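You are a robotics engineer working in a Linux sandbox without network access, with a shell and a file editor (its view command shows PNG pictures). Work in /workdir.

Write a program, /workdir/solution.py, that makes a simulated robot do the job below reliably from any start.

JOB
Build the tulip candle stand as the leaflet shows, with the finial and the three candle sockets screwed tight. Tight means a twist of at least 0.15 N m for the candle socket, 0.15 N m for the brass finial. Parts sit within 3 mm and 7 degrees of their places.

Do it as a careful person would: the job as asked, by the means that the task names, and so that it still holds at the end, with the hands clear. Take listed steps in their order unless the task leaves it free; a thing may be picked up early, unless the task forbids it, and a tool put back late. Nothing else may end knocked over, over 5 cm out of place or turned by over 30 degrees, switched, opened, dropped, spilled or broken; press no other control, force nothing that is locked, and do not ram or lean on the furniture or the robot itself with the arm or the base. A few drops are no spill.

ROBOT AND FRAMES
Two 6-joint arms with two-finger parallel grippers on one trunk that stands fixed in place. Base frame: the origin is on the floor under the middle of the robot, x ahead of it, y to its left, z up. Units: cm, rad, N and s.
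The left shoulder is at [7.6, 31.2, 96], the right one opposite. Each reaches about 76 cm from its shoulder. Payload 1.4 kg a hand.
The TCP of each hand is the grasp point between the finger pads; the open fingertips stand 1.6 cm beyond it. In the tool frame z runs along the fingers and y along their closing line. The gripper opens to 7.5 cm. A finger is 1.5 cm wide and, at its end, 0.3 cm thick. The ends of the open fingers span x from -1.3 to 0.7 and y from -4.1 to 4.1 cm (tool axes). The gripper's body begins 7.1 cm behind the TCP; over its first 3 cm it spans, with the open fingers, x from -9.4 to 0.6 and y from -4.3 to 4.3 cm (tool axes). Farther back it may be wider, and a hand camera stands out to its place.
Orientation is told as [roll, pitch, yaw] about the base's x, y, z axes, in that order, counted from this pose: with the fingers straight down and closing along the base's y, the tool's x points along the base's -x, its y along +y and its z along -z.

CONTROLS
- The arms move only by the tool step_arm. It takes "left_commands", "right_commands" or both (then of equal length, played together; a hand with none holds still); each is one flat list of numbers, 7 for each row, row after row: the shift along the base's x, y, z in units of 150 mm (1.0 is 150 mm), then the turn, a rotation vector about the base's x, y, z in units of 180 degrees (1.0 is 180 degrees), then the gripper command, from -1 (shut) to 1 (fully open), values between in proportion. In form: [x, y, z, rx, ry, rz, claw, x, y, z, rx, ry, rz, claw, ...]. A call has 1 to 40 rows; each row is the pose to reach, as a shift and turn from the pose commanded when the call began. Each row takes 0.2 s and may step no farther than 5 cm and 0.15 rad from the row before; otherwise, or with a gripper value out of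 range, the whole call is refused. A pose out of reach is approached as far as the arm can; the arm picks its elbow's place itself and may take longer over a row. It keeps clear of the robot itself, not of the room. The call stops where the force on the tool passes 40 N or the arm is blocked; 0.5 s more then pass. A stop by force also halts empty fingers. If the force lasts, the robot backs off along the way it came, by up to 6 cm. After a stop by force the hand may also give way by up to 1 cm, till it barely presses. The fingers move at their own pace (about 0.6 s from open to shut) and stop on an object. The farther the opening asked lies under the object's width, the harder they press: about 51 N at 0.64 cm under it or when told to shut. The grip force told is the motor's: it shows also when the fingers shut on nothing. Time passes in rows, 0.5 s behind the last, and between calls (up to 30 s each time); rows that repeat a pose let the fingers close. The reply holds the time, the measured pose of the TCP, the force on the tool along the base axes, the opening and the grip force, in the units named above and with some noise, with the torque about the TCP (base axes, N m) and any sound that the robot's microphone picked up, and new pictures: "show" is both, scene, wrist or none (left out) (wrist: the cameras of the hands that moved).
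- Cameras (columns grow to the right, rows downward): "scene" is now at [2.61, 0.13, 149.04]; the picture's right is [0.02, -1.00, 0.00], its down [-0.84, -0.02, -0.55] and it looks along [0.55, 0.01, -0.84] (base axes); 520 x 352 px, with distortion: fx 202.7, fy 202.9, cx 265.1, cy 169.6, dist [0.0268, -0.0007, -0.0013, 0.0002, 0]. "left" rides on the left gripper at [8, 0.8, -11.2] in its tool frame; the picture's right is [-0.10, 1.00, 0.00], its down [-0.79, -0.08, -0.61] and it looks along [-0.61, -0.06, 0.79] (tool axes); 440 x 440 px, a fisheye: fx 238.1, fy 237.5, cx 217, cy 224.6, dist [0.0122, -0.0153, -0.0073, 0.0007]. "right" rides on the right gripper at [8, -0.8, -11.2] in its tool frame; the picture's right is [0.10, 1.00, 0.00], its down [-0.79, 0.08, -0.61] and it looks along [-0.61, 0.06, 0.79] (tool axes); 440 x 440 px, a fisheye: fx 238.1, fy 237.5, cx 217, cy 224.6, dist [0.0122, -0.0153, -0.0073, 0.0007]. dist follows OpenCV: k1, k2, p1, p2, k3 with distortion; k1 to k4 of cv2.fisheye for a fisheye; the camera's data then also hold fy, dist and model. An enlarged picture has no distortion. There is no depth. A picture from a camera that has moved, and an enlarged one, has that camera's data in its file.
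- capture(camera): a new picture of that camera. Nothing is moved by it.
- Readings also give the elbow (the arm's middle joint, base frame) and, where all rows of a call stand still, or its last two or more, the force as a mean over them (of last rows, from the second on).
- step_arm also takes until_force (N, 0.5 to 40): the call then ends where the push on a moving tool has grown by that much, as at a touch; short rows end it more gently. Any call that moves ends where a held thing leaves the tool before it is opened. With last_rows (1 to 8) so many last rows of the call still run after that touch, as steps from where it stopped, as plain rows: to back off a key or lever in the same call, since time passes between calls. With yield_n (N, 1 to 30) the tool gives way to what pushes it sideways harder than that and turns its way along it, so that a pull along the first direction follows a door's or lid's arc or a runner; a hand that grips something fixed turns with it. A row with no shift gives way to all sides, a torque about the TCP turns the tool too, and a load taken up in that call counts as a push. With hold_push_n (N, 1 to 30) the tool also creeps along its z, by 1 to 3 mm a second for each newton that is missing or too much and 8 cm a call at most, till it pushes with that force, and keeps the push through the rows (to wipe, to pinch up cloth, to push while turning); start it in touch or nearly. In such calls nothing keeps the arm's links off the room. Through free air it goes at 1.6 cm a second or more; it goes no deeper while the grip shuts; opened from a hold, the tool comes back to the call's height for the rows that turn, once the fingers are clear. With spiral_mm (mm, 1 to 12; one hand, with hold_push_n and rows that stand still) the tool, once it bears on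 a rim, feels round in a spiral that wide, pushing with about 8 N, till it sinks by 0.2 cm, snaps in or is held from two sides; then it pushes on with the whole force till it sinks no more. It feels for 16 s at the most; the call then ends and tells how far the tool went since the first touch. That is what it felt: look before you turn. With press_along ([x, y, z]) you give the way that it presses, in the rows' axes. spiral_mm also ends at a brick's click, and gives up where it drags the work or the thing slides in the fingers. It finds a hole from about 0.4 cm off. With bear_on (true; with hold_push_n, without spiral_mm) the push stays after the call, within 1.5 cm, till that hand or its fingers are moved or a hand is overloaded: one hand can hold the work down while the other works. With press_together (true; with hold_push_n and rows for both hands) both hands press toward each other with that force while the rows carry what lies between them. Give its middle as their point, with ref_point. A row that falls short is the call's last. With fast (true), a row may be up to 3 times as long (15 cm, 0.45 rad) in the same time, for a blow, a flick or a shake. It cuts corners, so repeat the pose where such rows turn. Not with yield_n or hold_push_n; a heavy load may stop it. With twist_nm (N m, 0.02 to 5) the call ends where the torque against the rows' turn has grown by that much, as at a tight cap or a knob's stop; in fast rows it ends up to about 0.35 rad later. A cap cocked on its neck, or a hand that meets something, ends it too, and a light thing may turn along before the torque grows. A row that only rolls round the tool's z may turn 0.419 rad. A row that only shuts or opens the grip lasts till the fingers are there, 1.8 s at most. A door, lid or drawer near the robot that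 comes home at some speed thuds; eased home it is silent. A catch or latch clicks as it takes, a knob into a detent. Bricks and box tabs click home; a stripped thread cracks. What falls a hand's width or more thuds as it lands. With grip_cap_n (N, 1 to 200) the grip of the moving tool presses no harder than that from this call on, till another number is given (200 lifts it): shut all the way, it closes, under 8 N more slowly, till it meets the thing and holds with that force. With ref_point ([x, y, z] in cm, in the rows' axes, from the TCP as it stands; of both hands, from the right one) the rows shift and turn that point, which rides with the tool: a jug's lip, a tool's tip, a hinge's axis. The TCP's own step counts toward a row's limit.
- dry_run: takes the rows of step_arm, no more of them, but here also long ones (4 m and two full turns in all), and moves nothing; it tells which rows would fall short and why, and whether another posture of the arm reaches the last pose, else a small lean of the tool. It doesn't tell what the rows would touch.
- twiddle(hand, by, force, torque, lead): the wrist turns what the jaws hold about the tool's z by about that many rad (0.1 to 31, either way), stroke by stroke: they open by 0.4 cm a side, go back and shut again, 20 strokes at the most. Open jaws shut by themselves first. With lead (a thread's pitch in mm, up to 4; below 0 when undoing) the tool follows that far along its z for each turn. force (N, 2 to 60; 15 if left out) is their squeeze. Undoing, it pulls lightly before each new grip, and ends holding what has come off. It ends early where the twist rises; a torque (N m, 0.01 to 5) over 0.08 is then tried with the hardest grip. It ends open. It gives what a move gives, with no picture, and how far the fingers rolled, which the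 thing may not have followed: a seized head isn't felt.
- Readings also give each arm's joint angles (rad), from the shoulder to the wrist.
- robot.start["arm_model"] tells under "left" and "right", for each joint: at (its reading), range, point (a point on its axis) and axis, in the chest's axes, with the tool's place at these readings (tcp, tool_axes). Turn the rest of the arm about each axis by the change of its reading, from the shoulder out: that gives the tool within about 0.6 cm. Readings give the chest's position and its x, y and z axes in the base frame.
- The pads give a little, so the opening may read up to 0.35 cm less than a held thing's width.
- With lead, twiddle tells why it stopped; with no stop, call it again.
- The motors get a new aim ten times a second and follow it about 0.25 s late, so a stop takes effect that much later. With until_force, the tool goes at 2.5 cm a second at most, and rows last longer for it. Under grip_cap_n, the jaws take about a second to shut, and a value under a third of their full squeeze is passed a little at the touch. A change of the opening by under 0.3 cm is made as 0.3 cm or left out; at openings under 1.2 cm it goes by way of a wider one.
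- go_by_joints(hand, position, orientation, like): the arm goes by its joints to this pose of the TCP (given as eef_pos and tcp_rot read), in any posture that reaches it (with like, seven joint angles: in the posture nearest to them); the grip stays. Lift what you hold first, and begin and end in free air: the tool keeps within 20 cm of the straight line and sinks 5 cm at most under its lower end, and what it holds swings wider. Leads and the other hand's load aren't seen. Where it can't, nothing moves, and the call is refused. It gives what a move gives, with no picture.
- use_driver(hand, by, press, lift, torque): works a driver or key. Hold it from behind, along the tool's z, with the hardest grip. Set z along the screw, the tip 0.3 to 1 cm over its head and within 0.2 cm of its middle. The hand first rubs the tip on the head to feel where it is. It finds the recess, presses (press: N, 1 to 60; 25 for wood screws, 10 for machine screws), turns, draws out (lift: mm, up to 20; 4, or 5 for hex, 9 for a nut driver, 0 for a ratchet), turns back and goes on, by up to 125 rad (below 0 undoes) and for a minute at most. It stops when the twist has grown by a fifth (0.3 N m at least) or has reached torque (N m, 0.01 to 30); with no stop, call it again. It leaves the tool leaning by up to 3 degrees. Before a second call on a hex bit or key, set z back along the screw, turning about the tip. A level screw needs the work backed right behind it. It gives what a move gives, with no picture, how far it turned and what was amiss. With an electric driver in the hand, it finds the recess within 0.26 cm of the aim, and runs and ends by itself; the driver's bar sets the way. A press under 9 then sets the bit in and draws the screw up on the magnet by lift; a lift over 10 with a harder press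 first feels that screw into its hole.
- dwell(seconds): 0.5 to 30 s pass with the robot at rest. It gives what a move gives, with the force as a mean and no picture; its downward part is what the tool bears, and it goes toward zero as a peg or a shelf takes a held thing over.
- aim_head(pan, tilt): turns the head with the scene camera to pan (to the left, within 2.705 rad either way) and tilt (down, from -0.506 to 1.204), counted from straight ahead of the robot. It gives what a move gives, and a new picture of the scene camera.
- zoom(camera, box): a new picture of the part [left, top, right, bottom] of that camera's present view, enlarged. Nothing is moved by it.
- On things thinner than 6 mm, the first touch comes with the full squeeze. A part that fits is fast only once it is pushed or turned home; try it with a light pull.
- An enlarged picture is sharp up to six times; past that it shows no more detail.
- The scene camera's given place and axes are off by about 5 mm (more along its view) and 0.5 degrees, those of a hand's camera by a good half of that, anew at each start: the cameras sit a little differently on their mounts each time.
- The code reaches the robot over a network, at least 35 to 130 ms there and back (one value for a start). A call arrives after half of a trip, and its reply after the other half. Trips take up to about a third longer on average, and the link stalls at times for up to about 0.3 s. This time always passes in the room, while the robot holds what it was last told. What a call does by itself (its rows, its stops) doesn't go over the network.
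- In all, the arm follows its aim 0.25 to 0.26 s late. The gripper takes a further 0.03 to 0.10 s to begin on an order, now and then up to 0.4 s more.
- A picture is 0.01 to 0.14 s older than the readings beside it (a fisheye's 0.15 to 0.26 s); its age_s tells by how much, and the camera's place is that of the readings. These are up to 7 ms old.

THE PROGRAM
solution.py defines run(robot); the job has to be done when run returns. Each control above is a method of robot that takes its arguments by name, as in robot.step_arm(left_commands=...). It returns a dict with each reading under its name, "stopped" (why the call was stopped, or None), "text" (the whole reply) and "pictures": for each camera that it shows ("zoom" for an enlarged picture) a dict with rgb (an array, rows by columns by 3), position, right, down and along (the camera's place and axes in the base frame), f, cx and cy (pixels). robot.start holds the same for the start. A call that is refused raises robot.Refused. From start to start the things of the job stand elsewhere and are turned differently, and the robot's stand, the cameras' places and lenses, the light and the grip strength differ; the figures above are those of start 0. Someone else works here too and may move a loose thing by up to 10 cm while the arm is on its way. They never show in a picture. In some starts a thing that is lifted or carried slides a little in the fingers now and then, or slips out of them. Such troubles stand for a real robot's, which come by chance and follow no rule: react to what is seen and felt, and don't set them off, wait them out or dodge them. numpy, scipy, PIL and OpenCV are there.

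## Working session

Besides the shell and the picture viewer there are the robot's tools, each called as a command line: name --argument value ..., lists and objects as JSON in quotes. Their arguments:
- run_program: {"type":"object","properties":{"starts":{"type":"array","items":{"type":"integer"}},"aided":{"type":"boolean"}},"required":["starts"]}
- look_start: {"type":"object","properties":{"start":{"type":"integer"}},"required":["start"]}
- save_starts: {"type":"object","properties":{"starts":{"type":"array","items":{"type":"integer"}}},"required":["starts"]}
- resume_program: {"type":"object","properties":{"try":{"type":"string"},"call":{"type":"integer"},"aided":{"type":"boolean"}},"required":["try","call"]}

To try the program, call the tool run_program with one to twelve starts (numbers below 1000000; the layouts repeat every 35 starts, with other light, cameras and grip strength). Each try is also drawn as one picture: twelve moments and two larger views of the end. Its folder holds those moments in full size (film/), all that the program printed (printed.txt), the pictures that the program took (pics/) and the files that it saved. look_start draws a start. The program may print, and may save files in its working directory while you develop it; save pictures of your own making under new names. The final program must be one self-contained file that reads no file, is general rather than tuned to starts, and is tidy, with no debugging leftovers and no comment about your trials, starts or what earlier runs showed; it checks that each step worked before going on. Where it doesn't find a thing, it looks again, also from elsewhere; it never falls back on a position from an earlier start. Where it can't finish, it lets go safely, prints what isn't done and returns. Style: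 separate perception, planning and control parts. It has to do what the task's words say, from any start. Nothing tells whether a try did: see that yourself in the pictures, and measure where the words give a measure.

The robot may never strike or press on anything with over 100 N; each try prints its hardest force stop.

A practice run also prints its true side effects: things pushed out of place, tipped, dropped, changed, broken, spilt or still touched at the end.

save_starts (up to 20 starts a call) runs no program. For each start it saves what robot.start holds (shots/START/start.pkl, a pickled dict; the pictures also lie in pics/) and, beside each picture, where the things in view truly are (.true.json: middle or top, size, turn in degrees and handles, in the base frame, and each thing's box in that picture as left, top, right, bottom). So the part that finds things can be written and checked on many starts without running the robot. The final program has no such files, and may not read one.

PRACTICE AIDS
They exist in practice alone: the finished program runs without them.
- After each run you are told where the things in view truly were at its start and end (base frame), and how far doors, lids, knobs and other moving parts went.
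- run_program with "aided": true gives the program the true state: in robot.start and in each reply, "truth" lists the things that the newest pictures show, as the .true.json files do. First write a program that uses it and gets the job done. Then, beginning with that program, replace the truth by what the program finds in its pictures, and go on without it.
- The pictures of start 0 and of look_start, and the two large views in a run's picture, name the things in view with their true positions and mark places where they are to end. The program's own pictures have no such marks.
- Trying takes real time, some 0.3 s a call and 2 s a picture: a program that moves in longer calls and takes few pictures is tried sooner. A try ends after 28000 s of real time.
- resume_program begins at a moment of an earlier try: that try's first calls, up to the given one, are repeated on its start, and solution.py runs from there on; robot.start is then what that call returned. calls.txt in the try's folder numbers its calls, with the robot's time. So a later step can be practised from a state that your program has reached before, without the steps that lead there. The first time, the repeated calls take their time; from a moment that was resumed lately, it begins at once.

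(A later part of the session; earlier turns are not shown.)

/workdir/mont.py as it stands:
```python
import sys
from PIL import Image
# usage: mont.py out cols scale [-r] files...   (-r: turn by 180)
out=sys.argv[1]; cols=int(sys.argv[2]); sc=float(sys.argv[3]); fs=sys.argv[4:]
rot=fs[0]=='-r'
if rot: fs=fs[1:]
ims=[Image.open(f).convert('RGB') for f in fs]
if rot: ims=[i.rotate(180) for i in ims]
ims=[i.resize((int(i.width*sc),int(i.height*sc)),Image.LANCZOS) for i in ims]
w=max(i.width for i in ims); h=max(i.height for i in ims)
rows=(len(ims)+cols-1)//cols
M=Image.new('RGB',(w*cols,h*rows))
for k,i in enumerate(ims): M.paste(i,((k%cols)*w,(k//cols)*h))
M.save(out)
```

```bash
cd /workdir; sed -n '166,224p;291,368p' runs/023_start77/log.txt | cut -c1-200
```

```text
STEP finial1 clock 525 [28.3 -4.5 88.6]
    choose_fetch left at [30.8 16.8 74.5] tilt 30 az -40
  #84 approach>check_round: left 0.82/166 d0.0; finial 0.51/165 d3.2; candle 0.45/164 d3.7; candle 0.53/176 d3.2; candle 0.57/174 d2.9
  #85 pick>approach: left 0.82/144 d0.0; finial 0.69/166 d1.4; candle 0.68/71 d1.0; candle 0.76/126 d0.9
  #86 pick>approach: left 0.66/133 d0.0; finial 0.74/169 d0.8; candle 0.77/40 d0.7
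    clasp w 2.66 sq 32
  #87 pick: left 0.60/135 d0.0; finial 0.58/142 d0.4; candle 0.72/16 d0.2
  #88 line_up: left 0.65/144,0.37/120 d0.0; finial 0.56/144,0.56/71 d1.4; foot 0.62/356,0.54/279 d6.1; branch 0.56/73,0.62/140 d5.2; branch 0.63/183,0.52/197 d5.3
    inspect miss [ 3.6  3.2 25.7 -0.1 -1.   0. ] sd [0.2 0.2 0.1]
  #89 line_up>poise: left 0.53/123,0.38/91 d0.0; finial 0.51/142,0.62/69 d0.2; foot 0.69/246,0.40/85 d0.7; branch 0.55/14,0.58/60 d0.5; branch 0.73/101,0.48/104 d0.6
    inspect miss [ 0.2  1.1 17.3 -0.2  0.4  0. ] sd [0.1 0.1 0.1]
    align [ 0.2 -0.1 13.6  0.4  0.1  0. ]
  #90 lower: left 0.55/131,0.35/102 d0.0; finial 0.51/144,0.57/64 d0.3; foot 0.69/247,0.45/88 d0.4; branch 0.42/29,0.55/61 d0.3; branch 0.73/100,0.51/110 d0.3
    inspect miss [ 0.1 -0.2  7.6  0.2 -0.1  0. ] sd [0.1 0.1 0.1]
    turn False 119 deg T [-0.16 -0.18  0.01] f [-3.6  1.8 -1.3] w 2.66 az -139
    start_thread None miss [ 1.8  0.4  6.9 -0.2 -0.6  0. ] f [-3.5  2.1 -4. ]
    choose_stroke left tilt 5 angle 180
  #91 screw: left 0.75/157 d0.0; foot 0.63/198 d2.9; branch 0.63/76 d2.5; branch 0.75/117 d2.4; branch 0.78/79 d2.5
    inspect miss [-0.1 -0.5  7.4 -0.3  0.4  0. ] sd [0.2 0.3 0.5]
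    turn False 180 deg T [0.09 0.1  0.01] f [ 1.4 -2.7  2. ] w 2.64 az -146
    turn False 180 deg T [-0.07 -0.01  0.03] f [ 1.2 -2.4  1.2] w 2.62 az -145
   [call 308 stopped: stopped in row 18 (left hand): the torque grew by the amount asked; the commanded pose is now the measured one]
    turn True 180 deg T [ 0.15  0.11 -0.04] f [ 0.4  0.  -0.1] w 2.61 az -146
  #92 screw: left 0.72/162 d0.0; foot 0.62/176 d0.5; branch 0.65/66 d0.6; branch 0.75/119 d0.7; branch 0.78/75 d0.7
    inspect miss [-0.2 -0.3  5.8 -0.5  0.3  0. ] sd [0.2 0.2 0.4]
    clasp w 2.59 sq 48
    is_tight False T [0.06, 0.01, 0.08, 0.06, 0.04, 0.06] w 2.59 miss 5.8
    turn False 165 deg T [0.29 0.12 0.02] f [ 1.7 -3.7  2. ] w 2.58 az -145
    turn False 180 deg T [-0.08  0.04  0.05] f [ 2.5 -3.   2. ] w 2.61 az -146
    turn False 180 deg T [-0.08 -0.06  0.09] f [ 0.8 -1.4  1.3] w 2.59 az -145
  #93 screw: left 0.74/161 d0.0; foot 0.63/176 d0.3; branch 0.67/70 d0.3; branch 0.75/119 d0.3; branch 0.79/76 d0.3
    inspect miss [-0.2 -0.3  3.9 -0.5  0.3  0. ] sd [0.2 0.2 0.4]
    turn False 180 deg T [-0.04  0.07  0.04] f [ 2.2 -3.5  1.8] w 2.61 az -146
    turn False 180 deg T [0.22 0.15 0.04] f [ 1.6 -3.9  0.5] w 2.61 az -146
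    turn False 180 deg T [ 0.02 -0.04  0.02] f [ 1.2 -1.9  0.7] w 2.59 az -146
  #94 screw: left 0.73/163 d0.0; foot 0.62/179 d0.7; branch 0.72/68 d0.6; branch 0.75/125 d0.5; branch 0.67/76 d0.5
    inspect miss [-0.3 -0.2  1.9 -0.6  0.4  0. ] sd [0.2 0.2 0.4]
    turn False 180 deg T [0.17 0.12 0.03] f [ 1.7 -0.4  1.3] w 2.59 az -146
   [call 366 stopped: stopped in row 8 (left hand): the torque grew by the amount asked; the commanded pose is now the measured one]
    turn True 180 deg T [ 0.07  0.33 -0.03] f [ 1.4  0.3 -0.1] w 2.59 az -87
  #95 screw: left 0.72/165 d0.0; foot 0.61/179 d0.6; branch 0.69/68 d0.6; branch 0.75/125 d0.5; branch 0.67/75 d0.5
    inspect miss [-0.4 -0.1  0.9 -0.6  0.3  0. ] sd [0.2 0.2 0.4]
    clasp w 2.58 sq 48
    is_tight False T [0.01, 0.07, 0.03, 0.02, 0.06, 0.04] w 2.56 miss 0.9
   [call 379 stopped: stopped in row 9 (left hand): the torque grew by the amount asked; the commanded pose is now the measured one]
    turn True 165 deg T [0.14 0.37 0.03] f [ 1.  -0.7  0.9] w 2.58 az -105
  #96 screw: left 0.71/165 d0.0; foot 0.62/178 d0.2; branch 0.74/70 d0.3; branch 0.74/126 d0.3; branch 0.66/75 d0.3
    inspect miss [-0.4 -0.   0.4 -0.5  0.1  0. ] sd [0.2 0.2 0.4]
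    clasp w 2.59 sq 48
    is_tight False T [0.13, 0.19, 0.15, 0.17, 0.21, 0.2] w 2.59 miss 0.4
    turn True 165 deg T [ 0.04 -0.14  0.68] f [-0.8  2.6  0.2] w 2.59 az -56
  #97 screw: left 0.71/165 d0.0; foot 0.24/180 d0.5; branch 0.08/67 d1.1; branch 0.04/128 d0.3; branch 0.07/72 d1.1
    inspect miss [ 0.4 -0.5  0.3 -0.2  0.7  0. ] sd [0.2 0.2 0.4]
    clasp w 2.59 sq 48
    is_tight True T [0.2, 0.68, 0.01, -0.01, 0.27, 0.65] w 2.59 miss 0.3
  #98 check_seated: left 0.56/69 d0.0; foot 0.34/229 d3.1; branch 0.18/56 d3.0; branch 0.01/62 d2.5; branch 0.08/120 d2.9
    inspect miss [ 1.  -0.8  0.3  0.4  0.7  0. ] sd [0.3 0.3 0.5]
== checkpoint pan1 at call 403
STEP pan1 clock 934 [35.2  0.4 88.1]
STEP pan2 clock 1278 [22.7  1.5 88.1]
    choose_fetch left at [ 26.1 -31.1  74.5] tilt 40 az -90
  #135 approach>check_round: left 0.67/166 d0.0; glass 0.61/223 d6.6; pan 0.59/367 d6.6; socket 0.69/90 d6.4; socket 0.65/183 d6.6; glass 0.58/439 d6.0
  #136 pick>approach: left 0.70/143 d0.0; pan 0.55/364 d2.0; socket 0.48/159 d0.6; glass 0.82/195 d0.5
Trouble: the fingers met something on their way to the wax pan
  #137 survey: branch 0.50/202 d1.7; branch 0.51/100 d1.6; branch 0.61/202 d1.7; pan 0.60/360 d1.8; disc 0.69/170 d1.7; finial 0.50/164 d1.6; foot 0.61/370 d1.5
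  #138 survey: glass 0.00/0,0.00/0,0.74/448 d0.1; glass 0.00/0,0.00/0,0.74/444 d0.0; pan 0.45/72,0.00/0,0.64/374 d0.6; socket 0.64/207,0.00/0,0.65/207 d0.0; socket 0.64/211,0.00/0,0.65/211 d0.1; socke
    survey lost [wax pan] foot [28.5 -4.4 74. ]
    choose_fetch right at [ 26.1 -31.1  74.5] tilt 25 az 70
  #139 approach>check_round: right 0.69/172 d0.0; glass 0.63/221 d7.3; pan 0.58/312 d7.0; socket 0.57/170 d7.7; socket 0.58/172 d7.1; glass 0.54/223 d7.1
  #140 pick>approach: right 0.67/88 d0.0; pan 0.53/258 d1.3; socket 0.59/164 d0.4; glass 0.54/141 d0.5
Trouble: the fingers met something on their way to the wax pan
  #141 survey: branch 0.49/201 d0.3; branch 0.50/100 d0.3; branch 0.61/202 d0.4; pan 0.60/362 d0.4; disc 0.69/170 d0.3; finial 0.52/164 d0.3; foot 0.61/370 d0.3
  #142 survey: glass 0.00/0,0.00/0,0.74/448 d0.0; glass 0.00/0,0.00/0,0.74/443 d0.0; pan 0.52/81,0.00/0,0.69/374 d0.4; socket 0.65/207,0.00/0,0.64/207 d0.0; socket 0.64/211,0.00/0,0.66/211 d0.0; socke
    survey lost [wax pan] foot [28.5 -4.4 74. ]
    choose_fetch right at [ 26.  -31.   74.5] tilt 30 az -59
  #143 approach>check_round: right 0.66/170 d0.0; glass 0.62/448 d4.5; pan 0.62/371 d4.3; socket 0.67/175 d5.3; socket 0.64/202 d4.8; glass 0.61/344 d3.8
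  #144 pick>approach: right 0.73/147 d0.0; pan 0.59/367 d1.3; socket 0.70/126 d0.7; glass 0.75/109 d0.2
  #145 pick>approach: right 0.65/103 d0.0; pan 0.57/362 d0.7
   [call 574 fell short]
   [call 575 fell short]
   [call 576 fell short]
   [call 577 fell short]
    clasp w 5.61 sq 20
   [call 579 fell short]
Trouble: the right arm fell short
   [call 581 fell short]
   [call 582 fell short]
Trouble: the right arm fell short
  #146 survey: branch 0.51/201 d0.2; branch 0.50/100 d0.2; branch 0.61/202 d0.2; pan 0.61/361 d0.3; disc 0.69/170 d0.2; finial 0.53/164 d0.2; foot 0.61/371 d0.2
  #147 survey: glass 0.00/0,0.00/0,0.73/448 d0.0; glass 0.00/0,0.00/0,0.75/443 d0.0; pan 0.50/178,0.00/0,0.40/374 d8.4; socket 0.66/207,0.00/0,0.64/207 d0.0; socket 0.65/211,0.00/0,0.65/211 d0.0; sock
    adopt wax pan [ 32.6 -31.3  74.5] lean 0 yaw 0 score 0.79
  #148 survey: pan 0.48/180,0.00/0,0.37/374 d10.7
    survey lost [wax pan] foot [28.5 -4.4 74. ]
  #149 examine>examine: right 0.81/170 d0.0; glass 0.64/221 d7.4; glass 0.59/350 d5.7; socket 0.61/192 d5.9; socket 0.45/202 d4.4
  #150 examine>examine: pan 0.58/373,0.46/372 d0.0
    examined wax pan OK [ 32.4 -31.2  75. ] lean 0 yaw 0 ([33.0, -30.3, 75.1], 0, -28.0)
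    choose_fetch right at [ 32.4 -31.2  74.5] tilt 30 az -20
  #151 approach>check_round: right 0.71/172 d0.0; glass 0.69/341 d3.1; glass 0.66/338 d2.5; socket 0.65/179 d2.9; socket 0.62/162 d2.4; socket 0.64/168 d3.5; glass 0.70/444 d2.0; pan 0.55/371 d2.6
  #152 pick>approach: right 0.80/153 d0.0; glass 0.84/95 d1.0; socket 0.71/81 d1.1; pan 0.55/367 d1.3
  #153 pick>approach: right 0.66/103 d0.0; pan 0.52/362 d0.5
    clasp w 5.52 sq 20
  #154 pick: right 0.55/86 d0.0; pan 0.49/344 d0.4
  #155 pick retry: right 0.54/87 d0.0; pan 0.54/348 d2.8
  #156 line_up: right 0.62/132,0.52/108 d0.0; pan 0.52/344,0.60/235 d2.4; branch 0.52/205,0.53/186 d4.8; disc 0.59/80,0.61/151 d4.0; finial 0.48/66,0.72/86 d3.8
    inspect miss [-1.9  3.7 52.1  0.1  0.9  0. ] sd [0.2 0.3 0.1]
  #157 line_up>poise: right 0.49/95,0.29/102 d0.0; pan 0.53/346,0.40/243 d0.5; branch 0.72/134,0.59/125 d1.2; foot 0.61/9,0.64/315 d1.4
    inspect miss [ 2.2 -0.3 17.  -0.3  0.   0. ] sd [0.1 0.2 0.1]
  #158 line_up>poise retry: right 0.49/95,0.29/102 d0.0; pan 0.53/346,0.40/243 d0.5; branch 0.72/134,0.59/125 d1.2; foot 0.61/9,0.64/315 d1.4
    align [-0.7  0.6 14.7  0.2 -0.2  0. ]
    align [ 0.8 -0.4  9.4 -0.1 -0.5  0. ]
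  #159 lower: right 0.52/107,0.47/118 d0.0; pan 0.55/340,0.51/232 d0.7; branch 0.61/114,0.57/91 d0.8; foot 0.53/46,0.61/247 d0.9
    inspect miss [-0.4 -0.5  0.6  0.5 -0.1  0. ] sd [0.1 0.1 0.1]
  #160 check_seated: right 0.56/72,0.38/79 d0.0; branch 0.67/114,0.57/90 d0.9; foot 0.70/105,0.63/255 d0.9; pan 0.55/356,0.49/345 d1.7
    inspect miss [-0.2 -0.5  0.1 -0.8  0.   0. ] sd [0.1 0.1 0.1]
== checkpoint pan3 at call 635
STEP pan3 clock 1500 [ 26.2 -12.4  88.2]
    adopt wax pan [ 60.5 -16.2  75.2] lean 26 yaw 0 score 0.53
  #161 need>search_with: pan 0.22/296 d7.5
  #162 examine>examine: right 0.88/170 d0.0
  #163 examine>examine: pan 0.09/368,0.06/371 d0.0
    examined wax pan REJECTED [ 61.1 -16.1  75.7] lean 27 yaw 0 ([36.8, -1.6, 88.6], 0, -81.0)
    adopt wax pan [44.6 13.5 75.2] lean 26 yaw 0 score 0.77
  #164 need>search_with: pan 0.46/234 d0.2
  #165 examine>examine: left 0.91/166 d0.0; candle 0.47/183 d3.4; candle 0.44/175 d3.3
  #166 examine>examine: pan 0.03/372,0.02/375 d0.0
    examined wax pan REJECTED [49.2 12.7 75.7] lean 26 yaw 0 ([36.8, -1.6, 88.6], 0, -81.0)
    adopt wax pan [ 62.9 -15.9  75.2] lean 26 yaw 0 score 0.52
  #167 need>search_with: pan 0.21/326 d4.5
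  #168 examine>examine: right 0.88/172 d0.0
  #169 examine>examine: pan 0.13/365,0.08/371 d0.0
    examined wax pan REJECTED [ 62.3 -15.7  75.7] lean 27 yaw 0 ([36.8, -1.6, 88.6], 0, -81.0)
    adopt wax pan [ 62.9 -12.9  75.2] lean 26 yaw 0 score 0.50
  #170 need>search_with: pan 0.42/376 d5.9
  #171 examine>examine: right 0.77/172 d0.0
  #172 examine>examine: pan 0.43/374,0.41/378 d0.0
    examined wax pan OK [ 63.4 -13.8  73.9] lean 21 yaw 0 ([36.8, -1.6, 88.6], 0, -81.0)
Trouble: no arm can take a wax pan to its place
```

```bash
cd /workdir; cat src/37_find.py; sed -n '150,366p' src/35_fit.py
```

```text
# =====================================================================================
# Perception: the table, and the search for parts on it
# =====================================================================================

class Layout:
    """A map of the trays, and of the stretch of table that they span."""

    CELL, CORNER, SIZE = 0.5, np.array([10.0, -80.0]), (160, 320)

    def __init__(self, outlines):
        corners = np.round([cv2.boxPoints(box) for box in outlines]).astype(np.int32)
        self.trays = sorted((self.CORNER + self.CELL * np.array(box[0][::-1]) for box in outlines), key=lambda at: -at[1])
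        self.places = [np.mean(self.trays, axis=0), *self.trays]
        self.on_tray, self.within = self.depth(corners), self.depth([cv2.convexHull(np.vstack(corners))])

    @classmethod
    def outlines(cls, picture, level):
        """The rectangles, in cells, of the two largest patches in a picture that look like trays."""
        cells = np.stack(np.meshgrid(*map(np.arange, cls.SIZE), indexing='ij'), axis=2).reshape(-1, 2)
        pixels = picture.project(np.c_[cls.CORNER + cls.CELL * cells, np.full(len(cells), level + 1.0)])
        grey = (Picture.sample(picture.tints['tray'], pixels.reshape(*cls.SIZE, 2)) > 0.6).astype(np.uint8)
        grey = cv2.morphologyEx(grey, cv2.MORPH_OPEN, np.ones((2, 2), np.uint8))
        patches = cv2.findContours(grey, cv2.RETR_EXTERNAL, cv2.CHAIN_APPROX_SIMPLE)[0]
        boxes = [cv2.minAreaRect(patch) for patch in sorted(patches, key=cv2.contourArea, reverse=True)]
        return [box for box in boxes if 18 < min(box[1]) * cls.CELL and max(box[1]) * cls.CELL < 42
                and 28 < cls.CORNER[0] + box[0][1] * cls.CELL < 66][:2]

    @classmethod
    def depth(cls, polygons):
        """How far each cell lies within some polygons; outside of them it is below zero."""
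        mask = cv2.fillPoly(np.zeros(cls.SIZE, np.uint8), list(polygons), 1)
        return cls.CELL * (cv2.distanceTransform(mask, cv2.DIST_L2, 5) - cv2.distanceTransform(1 - mask, cv2.DIST_L2, 5))

    def lookup(self, values, points):
        cells = np.round((np.asarray(points)[..., :2] - self.CORNER) / self.CELL)
        cells = np.clip(cells, 0, np.array(self.SIZE) - 1).astype(int)
        return values[cells[..., 0], cells[..., 1]]

    def ground(self, points):
        """How high above the table a thing stands at these points."""
        return TRAY_FLOOR * ramp(self.lookup(self.on_tray, points), -1.0, 1.0)

    def room(self, points):
        """How far these points are from the trays and from where the table may end."""
        return np.minimum(-self.lookup(self.on_tray, points), self.lookup(self.within, points) + 3.0)


class Match:
    """A place where a picture seems to show a part of some kind in one of its ways to rest."""

    def __init__(self, camera, kind, shape, rest, place, score):
        self.camera, self.kind, self.shape, self.score = camera, kind, shape, score
        self.rest, self.at = rest, shifted(rest, place)

    def spread(self, propped=False):
        """How far the part may be from there, if it rests flat or else is propped up on something."""
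        lying = is_lying(self.at)
        yaw = 0.1 if self.kind.round and not lying else 6
        return spread(0.7, 12, 0.8, 1.5 * yaw) if propped else spread(0.5, 2 if lying else 0.2, 0.1 if lying else 0.03, yaw)

    def differs(self, other):
        marks = np.array([(0, 0, 0), (0, 0, self.kind.height), self.kind.grip_point])
        return self.shape is not other.shape or np.abs(apply(self.at, marks) - apply(other.at, marks)).max() > 0.9


def gap_between(one, other):
    """How far apart two parts or matches are, seen from above."""
    one, other = (thing.kind.cylinders(thing.at) for thing in (one, other))
    return np.min(cdist(one[:, :2], other[:, :2]) - one[:, 3:4] - other[:, 3])


def uncovered(picture, parts):
    """The pixels that none of these parts takes up."""
    mask = np.ones(picture.size[::-1], np.uint8)
    rim = np.array([heading(k * math.pi / 6) for k in range(12)])
    for part in parts:
        for x, y, radius, low, high in part.kind.bulk:
            corners = np.vstack([(x, y, z) + (radius + 0.25) * rim for z in (low, high + 0.25)])
            pixels = picture.project(apply(part.at, corners))
            if picture.inside(pixels, -100).all():
                cv2.fillConvexPoly(mask, cv2.convexHull(np.round(pixels).astype(np.int32)), 0)
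    return mask


def distinct(matches, count):
    """The first few matches that differ from each other."""
    chosen = []
    for match in matches:
        if len(chosen) < count and all(match.differs(other) for other in chosen):
            chosen.append(match)
    return chosen


def search(picture, mask, kind, rests, shape, layout, level, bonus=0.0):
    """The places on the table where a kind, resting in one of some ways, fits the edges and tints in a mask of a picture."""
    tint = cv2.blur(picture.tints[kind.tint], (5, 5)) * mask
    rows, columns = np.nonzero(tint[::2, ::2] > 0.3)
    seeds, eye = 2.0 * np.c_[columns, rows], picture.camera.at[:3, 3]
    found = []
    for rest in rests if len(seeds) else ():
        mark = apply(rest, kind.mark)
        spots = picture.on_level(seeds, level + TRAY_FLOOR + mark[2])
        spots = picture.on_level(seeds, level + layout.ground(spots - mark)[:, None] + mark[2])
        usable = np.flatnonzero((layout.lookup(layout.within, spots - mark) > -14) & picture.inside(seeds))
        cells = np.floor(spots[usable, :2] / (0.11 * (eye[2] - level))).astype(int) @ (1000, 1)
        for cell in np.unique(cells):
            members = usable[cells == cell]
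            centre = spots[members].mean(axis=0)
            sighting = Sighting(picture, Anchor(None, shifted(rest, centre - mark), shape), [], 50)
            if len(members) < 4 or sighting.framed < 0.9 * sighting.wanted or sighting.outline.sum() < 8:
                continue
            shifts = seeds[members] - picture.project(centre)
            scores = sighting.edge_scores(sighting.pixels + shifts[:, None], 2) + 0.5 * sighting.contrast(kind.tint, shifts)
            found += [Match(picture.camera, kind, shape, rest, spots[members[i]] - mark, scores[i] + bonus)
                      for i in np.argsort(-scores)[:12:3] if scores[i] > kind.likeness * (1 - 2 * bonus)]
    return found
class Sighting:
    """The edge points of one body that one picture should show."""

    def __init__(self, picture, body, blockers, most=500):
        self.picture, self.body = picture, body
        at, eye = body.at, picture.camera.at[:3, 3]
        points, tangents, outward, outline, shows, colour = body.shape.edges(apply(inv(at), eye))
        index = np.flatnonzero(shows & picture.inside(picture.project(apply(at, points))))
        self.wanted, self.framed = np.count_nonzero(shows), len(index)
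        spacing = body.shape.spacing * max(1.0, len(index) / (2 * most))
        if len(index) > 2 * most:
            index = index[np.linspace(0, len(index) - 1, 2 * most).astype(int)]
        lifted = apply(at, points + 0.03 * outward)
        for other in dict.fromkeys([body, *blockers]):
            back = inv(other.at)
            index = index[~other.shape.hides(apply(back, eye), apply(back, lifted[index]))]
        pixels, slope = picture.slopes(apply(at, points[index]))
        along = np.einsum('nij,nj->ni', slope, tangents[index] @ at[:3, :3].T)
        normals = unit(along)[:, ::-1] * (-1, 1)
        outward = np.einsum('nij,nj->ni', slope, outward[index] @ at[:3, :3].T)
        self.normals = normals * np.where(np.sum(normals * outward, axis=1, keepdims=True) < 0, -1, 1)
        self.points, self.pixels = points[index], pixels
        self.outline, self.colour = outline[index], colour[index]
        self.weights = np.where(self.outline, 1.0, 0.6) * np.minimum(np.linalg.norm(along, axis=1) * spacing / 3, 1)
        self.scale = float(np.median(np.linalg.norm(slope, axis=2))) if len(index) else 1.0
        self.offsets = self.worth = None

    def __len__(self):
        return len(self.points)

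    def search(self, reach):
        self.offsets, self.worth = self.picture.edges_across(self.pixels, self.normals, reach)

    def misses(self, pixels, tolerance):
        """How far the likeliest edge lies from each point, and how much it counts."""
        gaps = self.offsets - np.sum((pixels - self.pixels) * self.normals, axis=1, keepdims=True)
        likely = self.worth / (1 + (gaps / tolerance) ** 2) ** 2
        best = np.argmax(likely, axis=1)[:, None]
        return np.take_along_axis(gaps, best, 1)[:, 0], np.take_along_axis(likely, best, 1)[:, 0]

    def support(self, tolerance=2.5):
        """The share of the expected edges that the picture does show."""
        if len(self) < 6:
            return 0.0
        self.search(2 * tolerance)
        return float(np.sum(self.misses(self.pixels, tolerance)[1] * self.weights) / np.sum(self.weights))

    def edge_scores(self, pixels, slack):
        """For each of some sets of pixels that the points might take, how much edge of the right direction lies there."""
        picture = self.picture
        x, y = np.moveaxis(np.clip(np.round(pixels), 0, picture.size - 1).astype(int), 2, 0)
        bins = np.round(np.arctan2(*self.normals.T[::-1]) / math.pi * picture.BINS).astype(int) % picture.BINS
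        return picture.edge_maps(slack)[bins, y, x] @ self.weights / self.weights.sum()

    def contrast(self, tint, shifts):
        """How much more of a tint lies just inside the outline than just outside, for each shift in pixels."""
        pixels, step = self.pixels[self.outline] + shifts[:, None], 2 * self.normals[self.outline]
        tint = self.picture.tints[tint]
        return np.mean(Picture.sample(tint, pixels - step) - Picture.sample(tint, pixels + step), axis=1)

    def motion(self):
        """Present pixels of the points, their slopes by the body's twist, and that twist's by the estimate."""
        body, camera = self.body.at, self.picture.camera.at
        points = apply(body, self.points)
        pixels, slope = self.picture.slopes(points)
        by_twist = np.concatenate([slope, np.cross((points - body[:3, 3])[:, None], slope)], 2)
        return pixels, by_twist, self.body.slope() - lever(body[:3, 3] - camera[:3, 3]) @ self.picture.camera.slope()

    def doubt(self):
        """By how many pixels the points are uncertain."""
        _, by_twist, rows = self.motion()
        cov = rows @ self.body.estimate.cov @ rows.T
        return math.sqrt(max(0.0, np.mean(np.sum(by_twist @ cov * by_twist, axis=(1, 2)))))


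class Fit:
    """Corrects the estimate until the bodies' edges lie on those in the pictures."""

    def __init__(self, estimate, pictures, bodies, blockers):
        self.estimate, self.pictures, self.bodies, self.blockers = estimate, pictures, bodies, blockers
        self.prior = estimate.save()

    def sighting(self, picture, body, most=400):
        return Sighting(picture, body, self.blockers, most)

    def undo(self):
        self.estimate.restore(self.prior)

    @staticmethod
    def condensed(errors, by_twist, rows):
        """The same least-squares term in six rows."""
        basis, triangle = np.linalg.qr(by_twist)
        return basis.T @ errors, triangle @ rows

    def step(self, terms, prior):
        if terms:
            errors, rows = zip(*terms)
            self.estimate.correct(np.concatenate(errors), np.vstack(rows), prior)

    def refine(self, tolerances=(5, 3, 2, 1.5), views=None, prior=None):
        views = views or [(picture, body) for picture in self.pictures for body in self.bodies]
        for tolerance in tolerances:
            sightings = [s for s in (self.sighting(*view) for view in views) if len(s) >= 6]
            views = [(s.picture, s.body) for s in sightings]
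            for s in sightings:
                s.search(2 * tolerance + 1)
            for _ in range(3):
                terms = []
                for s in sightings:
                    pixels, by_twist, rows = s.motion()
                    gaps, likely = s.misses(pixels, tolerance)
                    share = min(1.0, 100 / np.sum(s.weights))
                    noise = math.hypot(0.5 * tolerance, s.body.shape.error * s.scale)
                    weight = np.sqrt(likely * s.weights * share) / noise
                    across = np.einsum('ni,nij->nj', s.normals, by_twist)
                    terms.append(self.condensed(-gaps * weight, across * weight[:, None], rows))
                self.step(terms, prior or self.prior)
        return self

    def slide(self, picture, bodies, reach, turns=(0.0,), scales=(1.0,)):
        """Finds where in the picture, within reach pixels, the bodies' edges fit best, and moves them there."""
        sightings = [s for s in (self.sighting(picture, body, 200) for body in bodies) if len(s) >= 6]
        if not sightings:
            return self
        pixels = np.vstack([s.pixels for s in sightings])
        normals = np.vstack([s.normals for s in sightings])
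        weights = np.concatenate([s.weights for s in sightings])
        middle, best = pixels.mean(axis=0), (-np.inf, None)
        slack = 2 if np.ptp(pixels, axis=0).max() < 220 else 3
        span = int(reach) // slack * slack
        margin = span + 40
        maps = np.pad(picture.edge_maps(slack), ((0, 0), (margin, margin), (margin, margin)))
        steps = np.arange(-span, span + 1, slack)
        nearness = 1 - 0.15 * np.add.outer(steps ** 2, steps ** 2) / max(span, 1) ** 2
        for turn in turns:
            bins = np.round((np.arctan2(normals[:, 1], normals[:, 0]) + turn) / math.pi * picture.BINS).astype(int)
            for scale in scales:
                matrix = scale * rot(Z * turn)[:2, :2]
                moved = np.clip(np.round((pixels - middle) @ matrix.T + middle), -39, picture.size + 38)
                total = 0
                for (x, y), k, weight in zip(moved.astype(int) + margin, bins % picture.BINS, weights):
                    total = total + weight * maps[k, y - span:y + span + 1:slack, x - span:x + span + 1:slack]
                total = total * nearness
                row, column = np.unravel_index(np.argmax(total), total.shape)
                if total[row, column] > best[0]:
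                    best = total[row, column], (matrix, np.array([steps[column], steps[row]]))
        matrix, shift = best[1]
        before = self.estimate.save()
        for _ in range(3):
            terms = []
            for s in sightings:
                now, by_twist, rows = s.motion()
                weight = math.sqrt(3 / len(pixels)) / slack
                errors = now - ((s.pixels - middle) @ matrix.T + middle + shift)
                terms.append(self.condensed(errors.ravel() * weight, by_twist.reshape(-1, 6) * weight, rows))
            self.step(terms, before)
        return self

    def seek(self, picture, bodies):
        """Finds bodies, all together, in a picture in which they are too uncertain to be refined at once."""
        sightings = [s for s in (self.sighting(picture, body, 150) for body in bodies) if len(s) >= 12]
        doubt = np.median([s.doubt() for s in sightings]) if sightings else 0
        if doubt > 2:
            bodies, pixels = [s.body for s in sightings], np.vstack([s.pixels for s in sightings])
            warp = min(0.03, 0.5 * doubt / np.sqrt(np.sum(pixels.var(axis=0))))
            wide = doubt > 10
            self.slide(picture, bodies, min(3 * doubt + 4, 150), (0, -warp, warp) if wide else (0.0,),
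                       (1, 1 - 1.5 * warp, 1 + 1.5 * warp) if wide else (1.0,))
            self.refine((5, 3), [(picture, body) for body in bodies], self.estimate.save())

    def run(self, groups):
        """Finds group after group of bodies in each picture, then fits them all together."""
        for picture in self.pictures:
            for group in groups:
                self.seek(picture, group)
        return self.refine()

    def promising(self, body, twists, count=5):
        """Those few of many twists of a body, from where it was expected, that put its edges nearest to edges in the pictures."""
        local = nudged(body.nominal, self.prior[0][body.block])
        scores, places = np.zeros(len(twists)), []
        for picture in self.pictures:
            sighting = self.sighting(picture, body, 60)
            turned = np.einsum('nij,mj->nmi', Rotation.from_rotvec(twists[:, 3:]).as_matrix(), sighting.points @ local[:3, :3].T)
            points = apply(body.parent.at, turned + (local[:3, 3] + twists[:, :3])[:, None])
            if len(sighting):
                pixels = picture.project(points.reshape(-1, 3)).reshape(len(twists), -1, 2)
                scores += sighting.edge_scores(pixels, 3) * sighting.weights.sum()
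                places.append(points)
        chosen = []
        while places and len(chosen) < count and np.isfinite(scores).any():
            chosen.append(np.argmax(scores))
            scores[np.linalg.norm(places[0] - places[0][chosen[-1]], axis=2).max(axis=1) < 0.35] = -np.inf
        return twists[chosen]

    def retry(self, body, twists):
        """Fits again from other starting poses of a body, and keeps what the pictures bear out best."""
        best = self.support([body]) + 0.03, self.estimate.save()
        views = [(picture, body) for picture in self.pictures]
        mean, cov = self.estimate.save()
        for twist in twists:
            start, wide, prior = mean.copy(), cov.copy(), self.prior[1].copy()
            start[body.block] = self.prior[0][body.block] + twist
            prior[body.block, body.block] += np.outer(twist, twist)
            wide[body.block, body.block] += prior[body.block, body.block]
            self.estimate.restore((start, wide))
            self.refine((8, 5, 3), views, (start, wide))
            if self.support([body]) > best[0] - 0.05:
                self.refine((3, 2, 1.5), prior=(self.prior[0], prior))
                best = max(best, (self.support([body]), self.estimate.save()), key=lambda option: option[0])
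        self.estimate.restore(best[1])
        return self

    def support(self, bodies, pictures=None):
        """The share of some bodies' expected edges that the pictures show."""
        sightings = [self.sighting(picture, body) for picture in pictures or self.pictures for body in bodies]
        return sum(s.support() * len(s) for s in sightings) / max(sum(len(s) for s in sightings), 1)
```

```bash
cd /workdir; for s in 70 71 72 75 80 81 84 86 87 88 89; do echo "== $s"; grep -B1 "is_tight\|STEP" runs/023_start$s/log.txt | grep "is_tight" | sed 's/    is_tight //; s/ w [0-9.]*//' | cut -c1-80; done | awk '/==/{print;next} /True/{print}' | head -70
```

```text
== 70
True T [0.06, 0.24, 0.05, -0.06, 0.24, 0.3] miss -0.1
True T [0.06, 0.07, 0.05, 0.0, 0.27, 0.36] miss -0.2
True T [-0.05, 0.14, 0.22, 0.21, 0.28, 0.35] miss 0.2
True T [0.11, 0.08, 0.1, 0.01, -0.01, 0.33] miss -0.8
== 71
True T [0.05, -0.01, 0.19, 0.25, 0.26, 0.3] miss 1.1
True T [-0.04, -0.06, -0.05, 0.15, 0.28, 0.34] miss 1.2
True T [-0.09, 0.04, -0.03, 0.08, 0.1, 0.3] miss -0.0
True T [0.02, -0.02, 0.05, -0.06, 0.25, 0.4] miss -0.5
== 72
True T [-0.03, 0.21, 0.22, 0.26, 0.23, 0.31] miss -0.4
True T [-0.04, -0.16, -0.01, 0.15, 0.27, 0.31] miss 0.5
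True T [0.0, 0.12, -0.03, 0.0, 0.27, 0.44] miss -0.4
True T [-0.04, 0.3, 0.1, -0.03, 0.24, 0.31] miss -0.2
== 75
True T [0.2, 0.01, 0.01, 0.16, 0.25, 0.29] miss -0.1
True T [0.06, 0.46, 0.1, -0.02, 0.25, 0.45] miss -0.3
True T [0.04, 0.04, 0.07, 0.12, 0.0, 0.29] miss -0.6
True T [0.02, 0.0, 0.17, 0.21, 0.25, 0.44] miss 0.0
== 80
True T [0.18, 0.17, 0.22, 0.25, 0.26, 0.29] miss 0.4
True T [0.19, 0.26, 0.26, 0.12, 0.0, 0.35] miss -0.2
True T [0.02, -0.02, 0.06, 0.22, 0.28, 0.35] miss -0.9
True T [-0.03, 0.04, -0.01, 0.16, 0.22, 0.35] miss 0.1
== 81
True T [-0.05, 0.06, -0.02, 0.11, 0.19, 0.29] miss 0.2
True T [0.22, 0.23, 0.0, -0.05, 0.14, 0.43] miss -0.5
True T [0.21, 0.07, 0.0, 0.2, 0.27, 0.32] miss -0.2
True T [0.05, 0.07, 0.02, 0.12, 0.28, 0.41] miss -0.8
== 84
True T [-0.01, 0.19, 0.26, 0.24, 0.27, 0.3] miss 0.2
True T [0.04, 0.0, 0.17, 0.14, -0.01, 0.35] miss -1.0
True T [0.08, 0.01, -0.06, -0.06, 0.17, 0.32] miss 0.7
True T [0.01, 0.05, -0.01, 0.19, 0.24, 0.31] miss 0.1
== 86
True T [0.06, 0.25, 0.09, -0.05, 0.24, 0.41] miss -0.1
True T [0.08, -0.03, -0.07, 0.18, 0.21, 0.3] miss -0.4
True T [0.19, 0.25, 0.02, -0.03, 0.23, 0.42] miss 0.8
True T [0.06, -0.05, 0.2, 0.26, 0.24, 0.3] miss -0.2
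== 87
True T [0.13, 0.3, -0.01, -0.06, 0.2, 0.32] miss 0.1
True T [-0.06, 0.03, -0.05, -0.05, 0.22, 0.31] miss -0.8
True T [-0.02, 0.28, 0.21, 0.25, 0.28, 0.36] miss -0.0
True T [0.04, -0.02, 0.08, -0.03, 0.24, 0.31] miss 0.7
== 88
True T [-0.01, 0.13, -0.08, -0.02, 0.25, 0.31] miss 0.7
True T [0.04, 0.06, 0.05, -0.04, 0.19, 0.32] miss 0.8
True T [0.05, -0.02, 0.02, 0.0, 0.15, 0.32] miss 1.7
True T [0.05, 0.08, 0.02, -0.03, 0.18, 0.29] miss -0.4
== 89
True T [-0.01, 0.15, 0.12, -0.04, 0.13, 0.31] miss 0.0
True T [-0.03, 0.11, 0.19, 0.22, 0.2, 0.29] miss 0.7
True T [0.03, -0.05, 0.01, -0.02, 0.18, 0.29] miss 0.2
True T [0.03, -0.03, 0.1, -0.05, 0.24, 0.29] miss 1.5
```

```bash
cd /workdir; show(){ n=$(grep -n "Trouble" runs/023_start$1/log.txt | sed -n "$2p" | cut -d: -f1); echo "=== $1 line $n"; sed -n "$((n-$3)),$((n+$4))p" runs/023_start$1/log.txt | cut -c1-190; }; show 72 1 5 12; show 71 1 4 8; show 71 2 3 9;  show 88 1 3 22
```

```text
=== 72 line 8
  #1 survey: foot 0.56/572,0.56/520,0.54/541 d4.8; glass 0.00/0,0.00/0,0.72/450 d3.3; glass 0.00/0,0.00/0,0.70/451 d2.0; glass 0.00/0,0.00/0,0.72/445 d0.9; branch 0.57/60,0.59/263,0.00/0 d9.
    survey lost [] foot [55.  -0.7 74. ]
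STEP calibrate clock 4 
  #2 calibrate>calibrate: left 0.91/168 d3.1; branch 0.42/266 d19.5; branch 0.48/262 d20.0; branch 0.52/259 d21.2; disc 0.79/188 d25.3
  #3 calibrate>calibrate: left 0.75/168 d0.1; foot 0.29/517 d59.8
Trouble: the foot is not where it was
  #4 survey: foot 0.56/578 d67.2
  #5 survey: glass 0.00/0,0.00/0,0.72/450 d0.9; glass 0.00/0,0.00/0,0.72/451 d0.8; glass 0.00/0,0.00/0,0.73/445 d0.8; branch 0.72/33,0.60/263,0.00/0 d0.3; branch 0.00/0,0.59/260,0.00/0 d0.4;
    survey lost [] foot [48.3  2.5 73.8]
  #6 calibrate>calibrate: left 0.88/168 d0.1; branch 0.42/266 d0.5; branch 0.49/262 d0.8; branch 0.52/257 d1.1; disc 0.79/188 d0.6
  #7 calibrate>calibrate: left 0.72/168 d0.1; foot 0.43/590 d8.8
  #8 calibrate>calibrate: left 0.64/126 d0.1; foot 0.60/541 d0.9
  #9 calibrate>calibrate: left 0.56/135 d0.1; foot 0.61/534 d2.0
STEP calibrate clock 60 
  #10 calibrate>calibrate: right 0.82/168 d4.2; glass 0.62/224 d28.5; glass 0.57/419 d26.2; glass 0.64/384 d25.4; pan 0.67/374 d23.6
  #11 calibrate>calibrate: right 0.76/168 d0.2; foot 0.47/588 d3.8
  #12 calibrate>calibrate: right 0.54/121 d0.1; foot 0.61/544 d0.6
  #13 calibrate>calibrate: right 0.49/138 d0.1; foot 0.60/532 d3.1
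=== 71 line 310
STEP pan1 clock 1054 [41.  -3.9 88.2]
    choose_fetch right at [ 30.7 -36.5  74.7] tilt 30 az -90
  #123 approach>check_round: right 0.69/168 d0.1; glass 0.61/444 d2.4; glass 0.65/321 d2.0; pan 0.59/372 d2.6; pan 0.66/369 d2.2; socket 0.63/195 d2.5; socket 0.63/199 d2.7
  #124 pick>approach: right 0.72/149 d0.1; glass 0.79/187 d1.5; pan 0.55/367 d1.8; pan 0.57/207 d1.5; socket 0.66/160 d1.5
Trouble: the fingers met something on their way to the wax pan
  #125 survey: foot 0.56/377 d1.7; branch 0.57/201 d1.6; branch 0.49/207 d1.6; branch 0.56/194 d1.5; disc 0.59/170 d1.6; finial 0.56/160 d1.4
  #126 survey: glass 0.00/0,0.00/0,0.74/444 d0.3; glass 0.00/0,0.00/0,0.73/450 d0.3; glass 0.00/0,0.00/0,0.75/449 d0.4; pan 0.74/256,0.00/0,0.73/372 d0.3; pan 0.15/18,0.00/0,0.69/372 d0.3; p
    survey lost [] foot [32.6 -5.1 74.2]
    choose_fetch right at [ 30.9 -36.5  74.7] tilt 30 az -40
  #127 approach>check_round: right 0.76/168 d0.0; glass 0.61/355 d3.0; glass 0.58/447 d3.3; pan 0.59/373 d2.9; pan 0.62/367 d3.0; socket 0.66/171 d3.0; socket 0.65/195 d3.2
  #128 pick>approach: right 0.70/150 d0.1; glass 0.72/130 d1.4; pan 0.58/367 d1.7; pan 0.56/316 d1.1; socket 0.60/81 d1.2
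  #129 pick>approach: right 0.55/102 d0.1; pan 0.55/361 d0.8
    clasp w 5.51 sq 20
=== 71 line 354
    choose_fetch right at [ 48.3 -36.5  74.7] tilt 30 az -10
  #144 approach>check_round: right 0.78/168 d0.0; glass 0.68/217 d6.0; glass 0.73/442 d6.2; pan 0.59/372 d6.6; socket 0.63/186 d7.1; socket 0.57/76 d6.8
  #145 pick>approach: right 0.82/143 d0.0; glass 0.80/91 d1.3; pan 0.05/368 d1.2; socket 0.74/105 d1.0
Trouble: the wax pan is not where it was
  #146 survey: foot 0.56/336 d1.8; branch 0.38/95 d1.5; branch 0.50/207 d2.0; branch 0.43/101 d1.8; pan 0.58/363 d1.9; pan 0.65/368 d0.9; disc 0.65/171 d1.7; finial 0.54/159 d1.8
  #147 survey: glass 0.00/0,0.00/0,0.73/445 d0.0; glass 0.00/0,0.00/0,0.73/450 d0.0; glass 0.00/0,0.00/0,0.74/449 d0.1; pan 0.10/256,0.00/0,0.07/372 d2.9; socket 0.65/197,0.00/0,0.69/197 d0.
    adopt wax pan [ 54.5 -38.5  74.7] lean 0 yaw 0 score 0.92
  #148 survey: pan 0.69/232,0.00/0,0.70/371 d1.2
    survey lost [] foot [32.7 -5.  74.1]
  #149 examine>examine: right 0.83/168 d0.0; glass 0.64/390 d4.1; glass 0.67/437 d4.5; socket 0.60/203 d3.6
  #150 examine>examine: pan 0.62/371,0.48/373 d0.0
    examined wax pan OK [ 54.4 -38.5  75.2] lean 0 yaw 0 ([54.0, -38.4, 75.1], 0, -91.0)
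    choose_fetch right at [ 54.4 -38.5  74.7] tilt 30 az -29
=== 88 line 547
  #217 line_up: right 0.65/56,0.34/37 d0.0; glass 0.22/137,0.22/239 d1.6; foot 0.59/338,0.00/0 d8.5; branch 0.41/45,0.00/0 d7.7; pan 0.57/288,0.71/217 d7.0
    inspect miss [ 0.6  2.4 93.3  0.2 -0.2  0. ] sd [0.3 0.4 0.2]
  #218 line_up retry: right 0.65/56,0.34/37 d0.0; glass 0.22/137,0.22/239 d1.6; foot 0.59/338,0.00/0 d8.5; branch 0.41/45,0.00/0 d7.7; pan 0.57/288,0.71/217 d7.0
Trouble: the glass is not where it was
  #219 survey: foot 0.53/284 d1.5; glass 0.58/366 d2.0; glass 0.59/403 d1.8; branch 0.48/45 d1.8; branch 0.72/60 d1.6; branch 0.58/65 d1.7; pan 0.67/315 d2.0; pan 0.67/199 d2.1; pan 0.64/222
    survey lost [] foot [35.4 -3.3 73.9]
  #220 line_up: right 0.54/57,0.66/25 d0.0; glass 0.25/133,0.15/248 d1.0; foot 0.58/293,0.00/0 d7.8; branch 0.38/30,0.00/0 d7.5; pan 0.53/285,0.70/222 d7.5
    inspect miss [ 1.2  3.  92.2 -0.1 -2.3  0. ] sd [0.3 0.4 0.2]
  #221 line_up retry: right 0.54/57,0.66/25 d0.0; glass 0.25/133,0.15/248 d1.0; foot 0.58/293,0.00/0 d7.8; branch 0.38/30,0.00/0 d7.5; pan 0.53/285,0.70/222 d7.5
Trouble: the glass is not where it was
  #222 survey: foot 0.54/283 d0.3; glass 0.59/365 d0.2; glass 0.61/403 d0.3; branch 0.48/45 d0.2; branch 0.72/60 d0.2; branch 0.61/65 d0.2; pan 0.67/316 d0.4; pan 0.67/199 d0.2; pan 0.64/222
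  #223 survey: glass 0.83/90,0.00/0,0.73/447 d43.6
    survey lost [] foot [35.4 -3.3 73.9]
    choose_fetch right at [ 39.4 -30.1  74.5] tilt 30 az 0
  #224 approach>check_round: right 0.86/166 d0.0; glass 0.72/447 d37.5
  #225 pick>approach: right 0.68/106 d0.0; glass 0.73/443 d1.5
  #226 pick>approach: right 0.77/161 d0.0; glass 0.70/440 d0.8
    clasp w 5.43 sq 15
  #227 pick: right 0.75/117 d0.0; glass 0.74/422 d0.2
  #228 line_up: right 0.60/30,0.45/20 d0.0; glass 0.77/146,0.67/149 d1.8; foot 0.65/272,0.00/0 d4.1; branch 0.53/63,0.00/0 d3.9; pan 0.62/304,0.52/190 d4.0
    inspect miss [ 2.1  1.8 94.5 -2.  -0.2  0. ] sd [0.3 0.3 0.2]
  #229 line_up>poise: right 0.58/28,0.44/11 d0.0; glass 0.74/144,0.74/138 d0.1; foot 0.67/229,0.00/0 d0.5; branch 0.61/65,0.00/0 d0.4; pan 0.57/296,0.52/206 d0.3
    inspect miss [ 1.8  0.1 83.9 -0.  -0.3  0. ] sd [0.2 0.3 0.2]
    align [-0.2  0.5 81.1  0.   0.3  0. ]
    align [-0.2 -0.5 63.3  0.   0.7  0. ]
  #230 lower: right 0.52/67,0.35/44 d0.0; glass 0.62/166,0.70/162 d0.2; foot 0.64/291,0.00/0 d0.7; branch 0.66/80,0.00/0 d0.5; pan 0.50/260,0.49/242 d0.5
```

```bash
cd /workdir; cat a10.py; grep -n "checkpoint pan1\|checkpoint pan2" runs/023_start71/log.txt runs/023_start77/log.txt; grep -n "checkpoint socket3" runs/023_start80/log.txt; n=$(grep -n "fingers met" runs/023_start80/log.txt | head -1| cut -d: -f1); sed -n "$((n-4)),$((n+18))p" runs/023_start80/log.txt | cut -c1-170
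```

```text
import sys,off,numpy as np
off.boot(('dev.py',))
run=sys.argv[1]; a,b=int(sys.argv[2]),int(sys.argv[3]); side=sys.argv[4]
R=off.load('runs/%s/rec.pkl'%run,False)
for i in range(a,b):
    n,kw,r=R[i]
    rows=len(kw.get(side+'_commands',[]))//7
    print(i,n,rows,[k for k in kw if not k.endswith('commands')],'pos',r.get(side+'_eef_pos'),'rot',np.round(np.array(r.get(side+'_tcp_rot',[0,0,0]))/DEG),'F',r.get(side+'_force'),'T',r.get(side+'_wrist_torque'),'j',np.round(r.get(side+'_joint angles',[0]),2),r.get('stopped') or '')
runs/023_start71/log.txt:305:== checkpoint pan1 at call 512
runs/023_start71/log.txt:331:== checkpoint pan2 at call 565
runs/023_start77/log.txt:223:== checkpoint pan1 at call 403
runs/023_start77/log.txt:290:== checkpoint pan2 at call 539
416:== checkpoint socket3 at call 875
    choose_fetch right at [ 39.3 -15.4  74.8] tilt 40 az 70
  #168 approach>check_round: right 0.55/168 d0.0; socket 0.67/175 d8.2
  #169 pick>approach: right 0.74/150 d0.0; foot 0.57/482 d3.5; socket 0.73/164 d2.9
  #170 pick>approach: right 0.73/140 d0.0; foot 0.55/605 d1.2; socket 0.71/164 d1.0
Trouble: the fingers met something on their way to the candle socket
  #171 survey: foot 0.55/362 d3.1; branch 0.53/65 d3.2; branch 0.59/54 d3.2; branch 0.35/99 d3.0; pan 0.70/337 d3.2; pan 0.74/312 d3.5; disc 0.62/162 d3.2; socket 0.57/16
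  #172 survey: glass 0.00/0,0.00/0,0.71/413 d0.1; glass 0.00/0,0.00/0,0.73/445 d0.1; glass 0.00/0,0.00/0,0.71/449 d0.1; socket 0.68/205,0.00/0,0.68/205 d1.2; candle 0.00/
    survey lost [] foot [41.  -2.1 74.2]
    choose_fetch right at [ 39.3 -15.4  74.8] tilt 45 az 50
  #173 approach>check_round: right 0.64/168 d0.0; socket 0.63/169 d3.3
  #174 pick>approach: right 0.71/146 d0.0; foot 0.63/402 d2.5; socket 0.70/162 d1.7
Trouble: the fingers met something on their way to the candle socket
  #175 survey: foot 0.55/363 d0.2; branch 0.53/65 d0.3; branch 0.61/54 d0.2; branch 0.38/99 d0.3; pan 0.71/337 d0.2; pan 0.75/313 d0.3; disc 0.65/162 d0.3; socket 0.56/16
  #176 survey: glass 0.00/0,0.00/0,0.71/413 d0.0; glass 0.00/0,0.00/0,0.73/445 d0.0; glass 0.00/0,0.00/0,0.71/449 d0.0; socket 0.67/205,0.00/0,0.69/205 d1.1; candle 0.00/
    survey lost [] foot [41.  -2.1 74.2]
    choose_fetch right at [ 39.3 -15.4  74.8] tilt 30 az 110
  #177 approach>check_round: right 0.58/168 d0.0; socket 0.69/182 d5.2
  #178 pick>approach: right 0.73/146 d0.0; foot 0.67/559 d6.8; socket 0.71/169 d5.0
  #179 pick>approach: right 0.63/134 d0.0; foot 0.67/239 d0.1; socket 0.66/162 d0.1
  #180 pick: right 0.56/109 d0.0; socket 0.56/140 d0.7; foot 0.67/174 d0.8
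  #181 line_up: right 0.60/114,0.12/33 d0.0; socket 0.56/140,0.68/105 d0.5; foot 0.56/340,0.61/316 d5.4; branch 0.43/78,0.51/184 d4.8; disc 0.46/150,0.56/73 d4.5
    inspect miss [-1.  -6.6 56.6 -0.3  0.5  0. ] sd [0.2 0.3 0.1]
  #182 line_up>poise: right 0.56/106,0.11/72 d0.0; socket 0.57/140,0.65/85 d0.1; foot 0.50/249,0.57/85 d1.6; branch 0.35/42,0.49/168 d1.5; pan 0.54/284,0.57/315 d1.3
```

```bash
cd /workdir; python mont.py v/m.png 2 1.0 runs/023_start88/f216.jpg runs/023_start88/f218.jpg runs/023_start71/f124.jpg runs/023_start71/f123.jpg; sed -n '536,546p' runs/023_start88/log.txt | cut -c1-170
```

```text
STEP glass3 clock 2224 [ 33.8 -11.7  88.3]
    choose_fetch right at [ 51.3 -40.3  74.5] tilt 30 az -10
  #212 approach>check_round: right 0.74/166 d0.0; glass 0.68/445 d10.6
  #213 pick>approach: right 0.79/112 d0.0; glass 0.64/442 d0.8
  #214 pick>approach: right 0.79/163 d0.0; glass 0.66/437 d1.5
    clasp w 5.43 sq 15
  #215 pick: right 0.71/116 d0.0; glass 0.07/422 d0.4
  #216 pick retry: right 0.76/100 d0.0; glass 0.26/194 d21.3
  #217 line_up: right 0.65/56,0.34/37 d0.0; glass 0.22/137,0.22/239 d1.6; foot 0.59/338,0.00/0 d8.5; branch 0.41/45,0.00/0 d7.7; pan 0.57/288,0.71/217 d7.0
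    inspect miss [ 0.6  2.4 93.3  0.2 -0.2  0. ] sd [0.3 0.4 0.2]
  #218 line_up retry: right 0.65/56,0.34/37 d0.0; glass 0.22/137,0.22/239 d1.6; foot 0.59/338,0.00/0 d8.5; branch 0.41/45,0.00/0 d7.7; pan 0.57/288,0.71/217 d7.0
```

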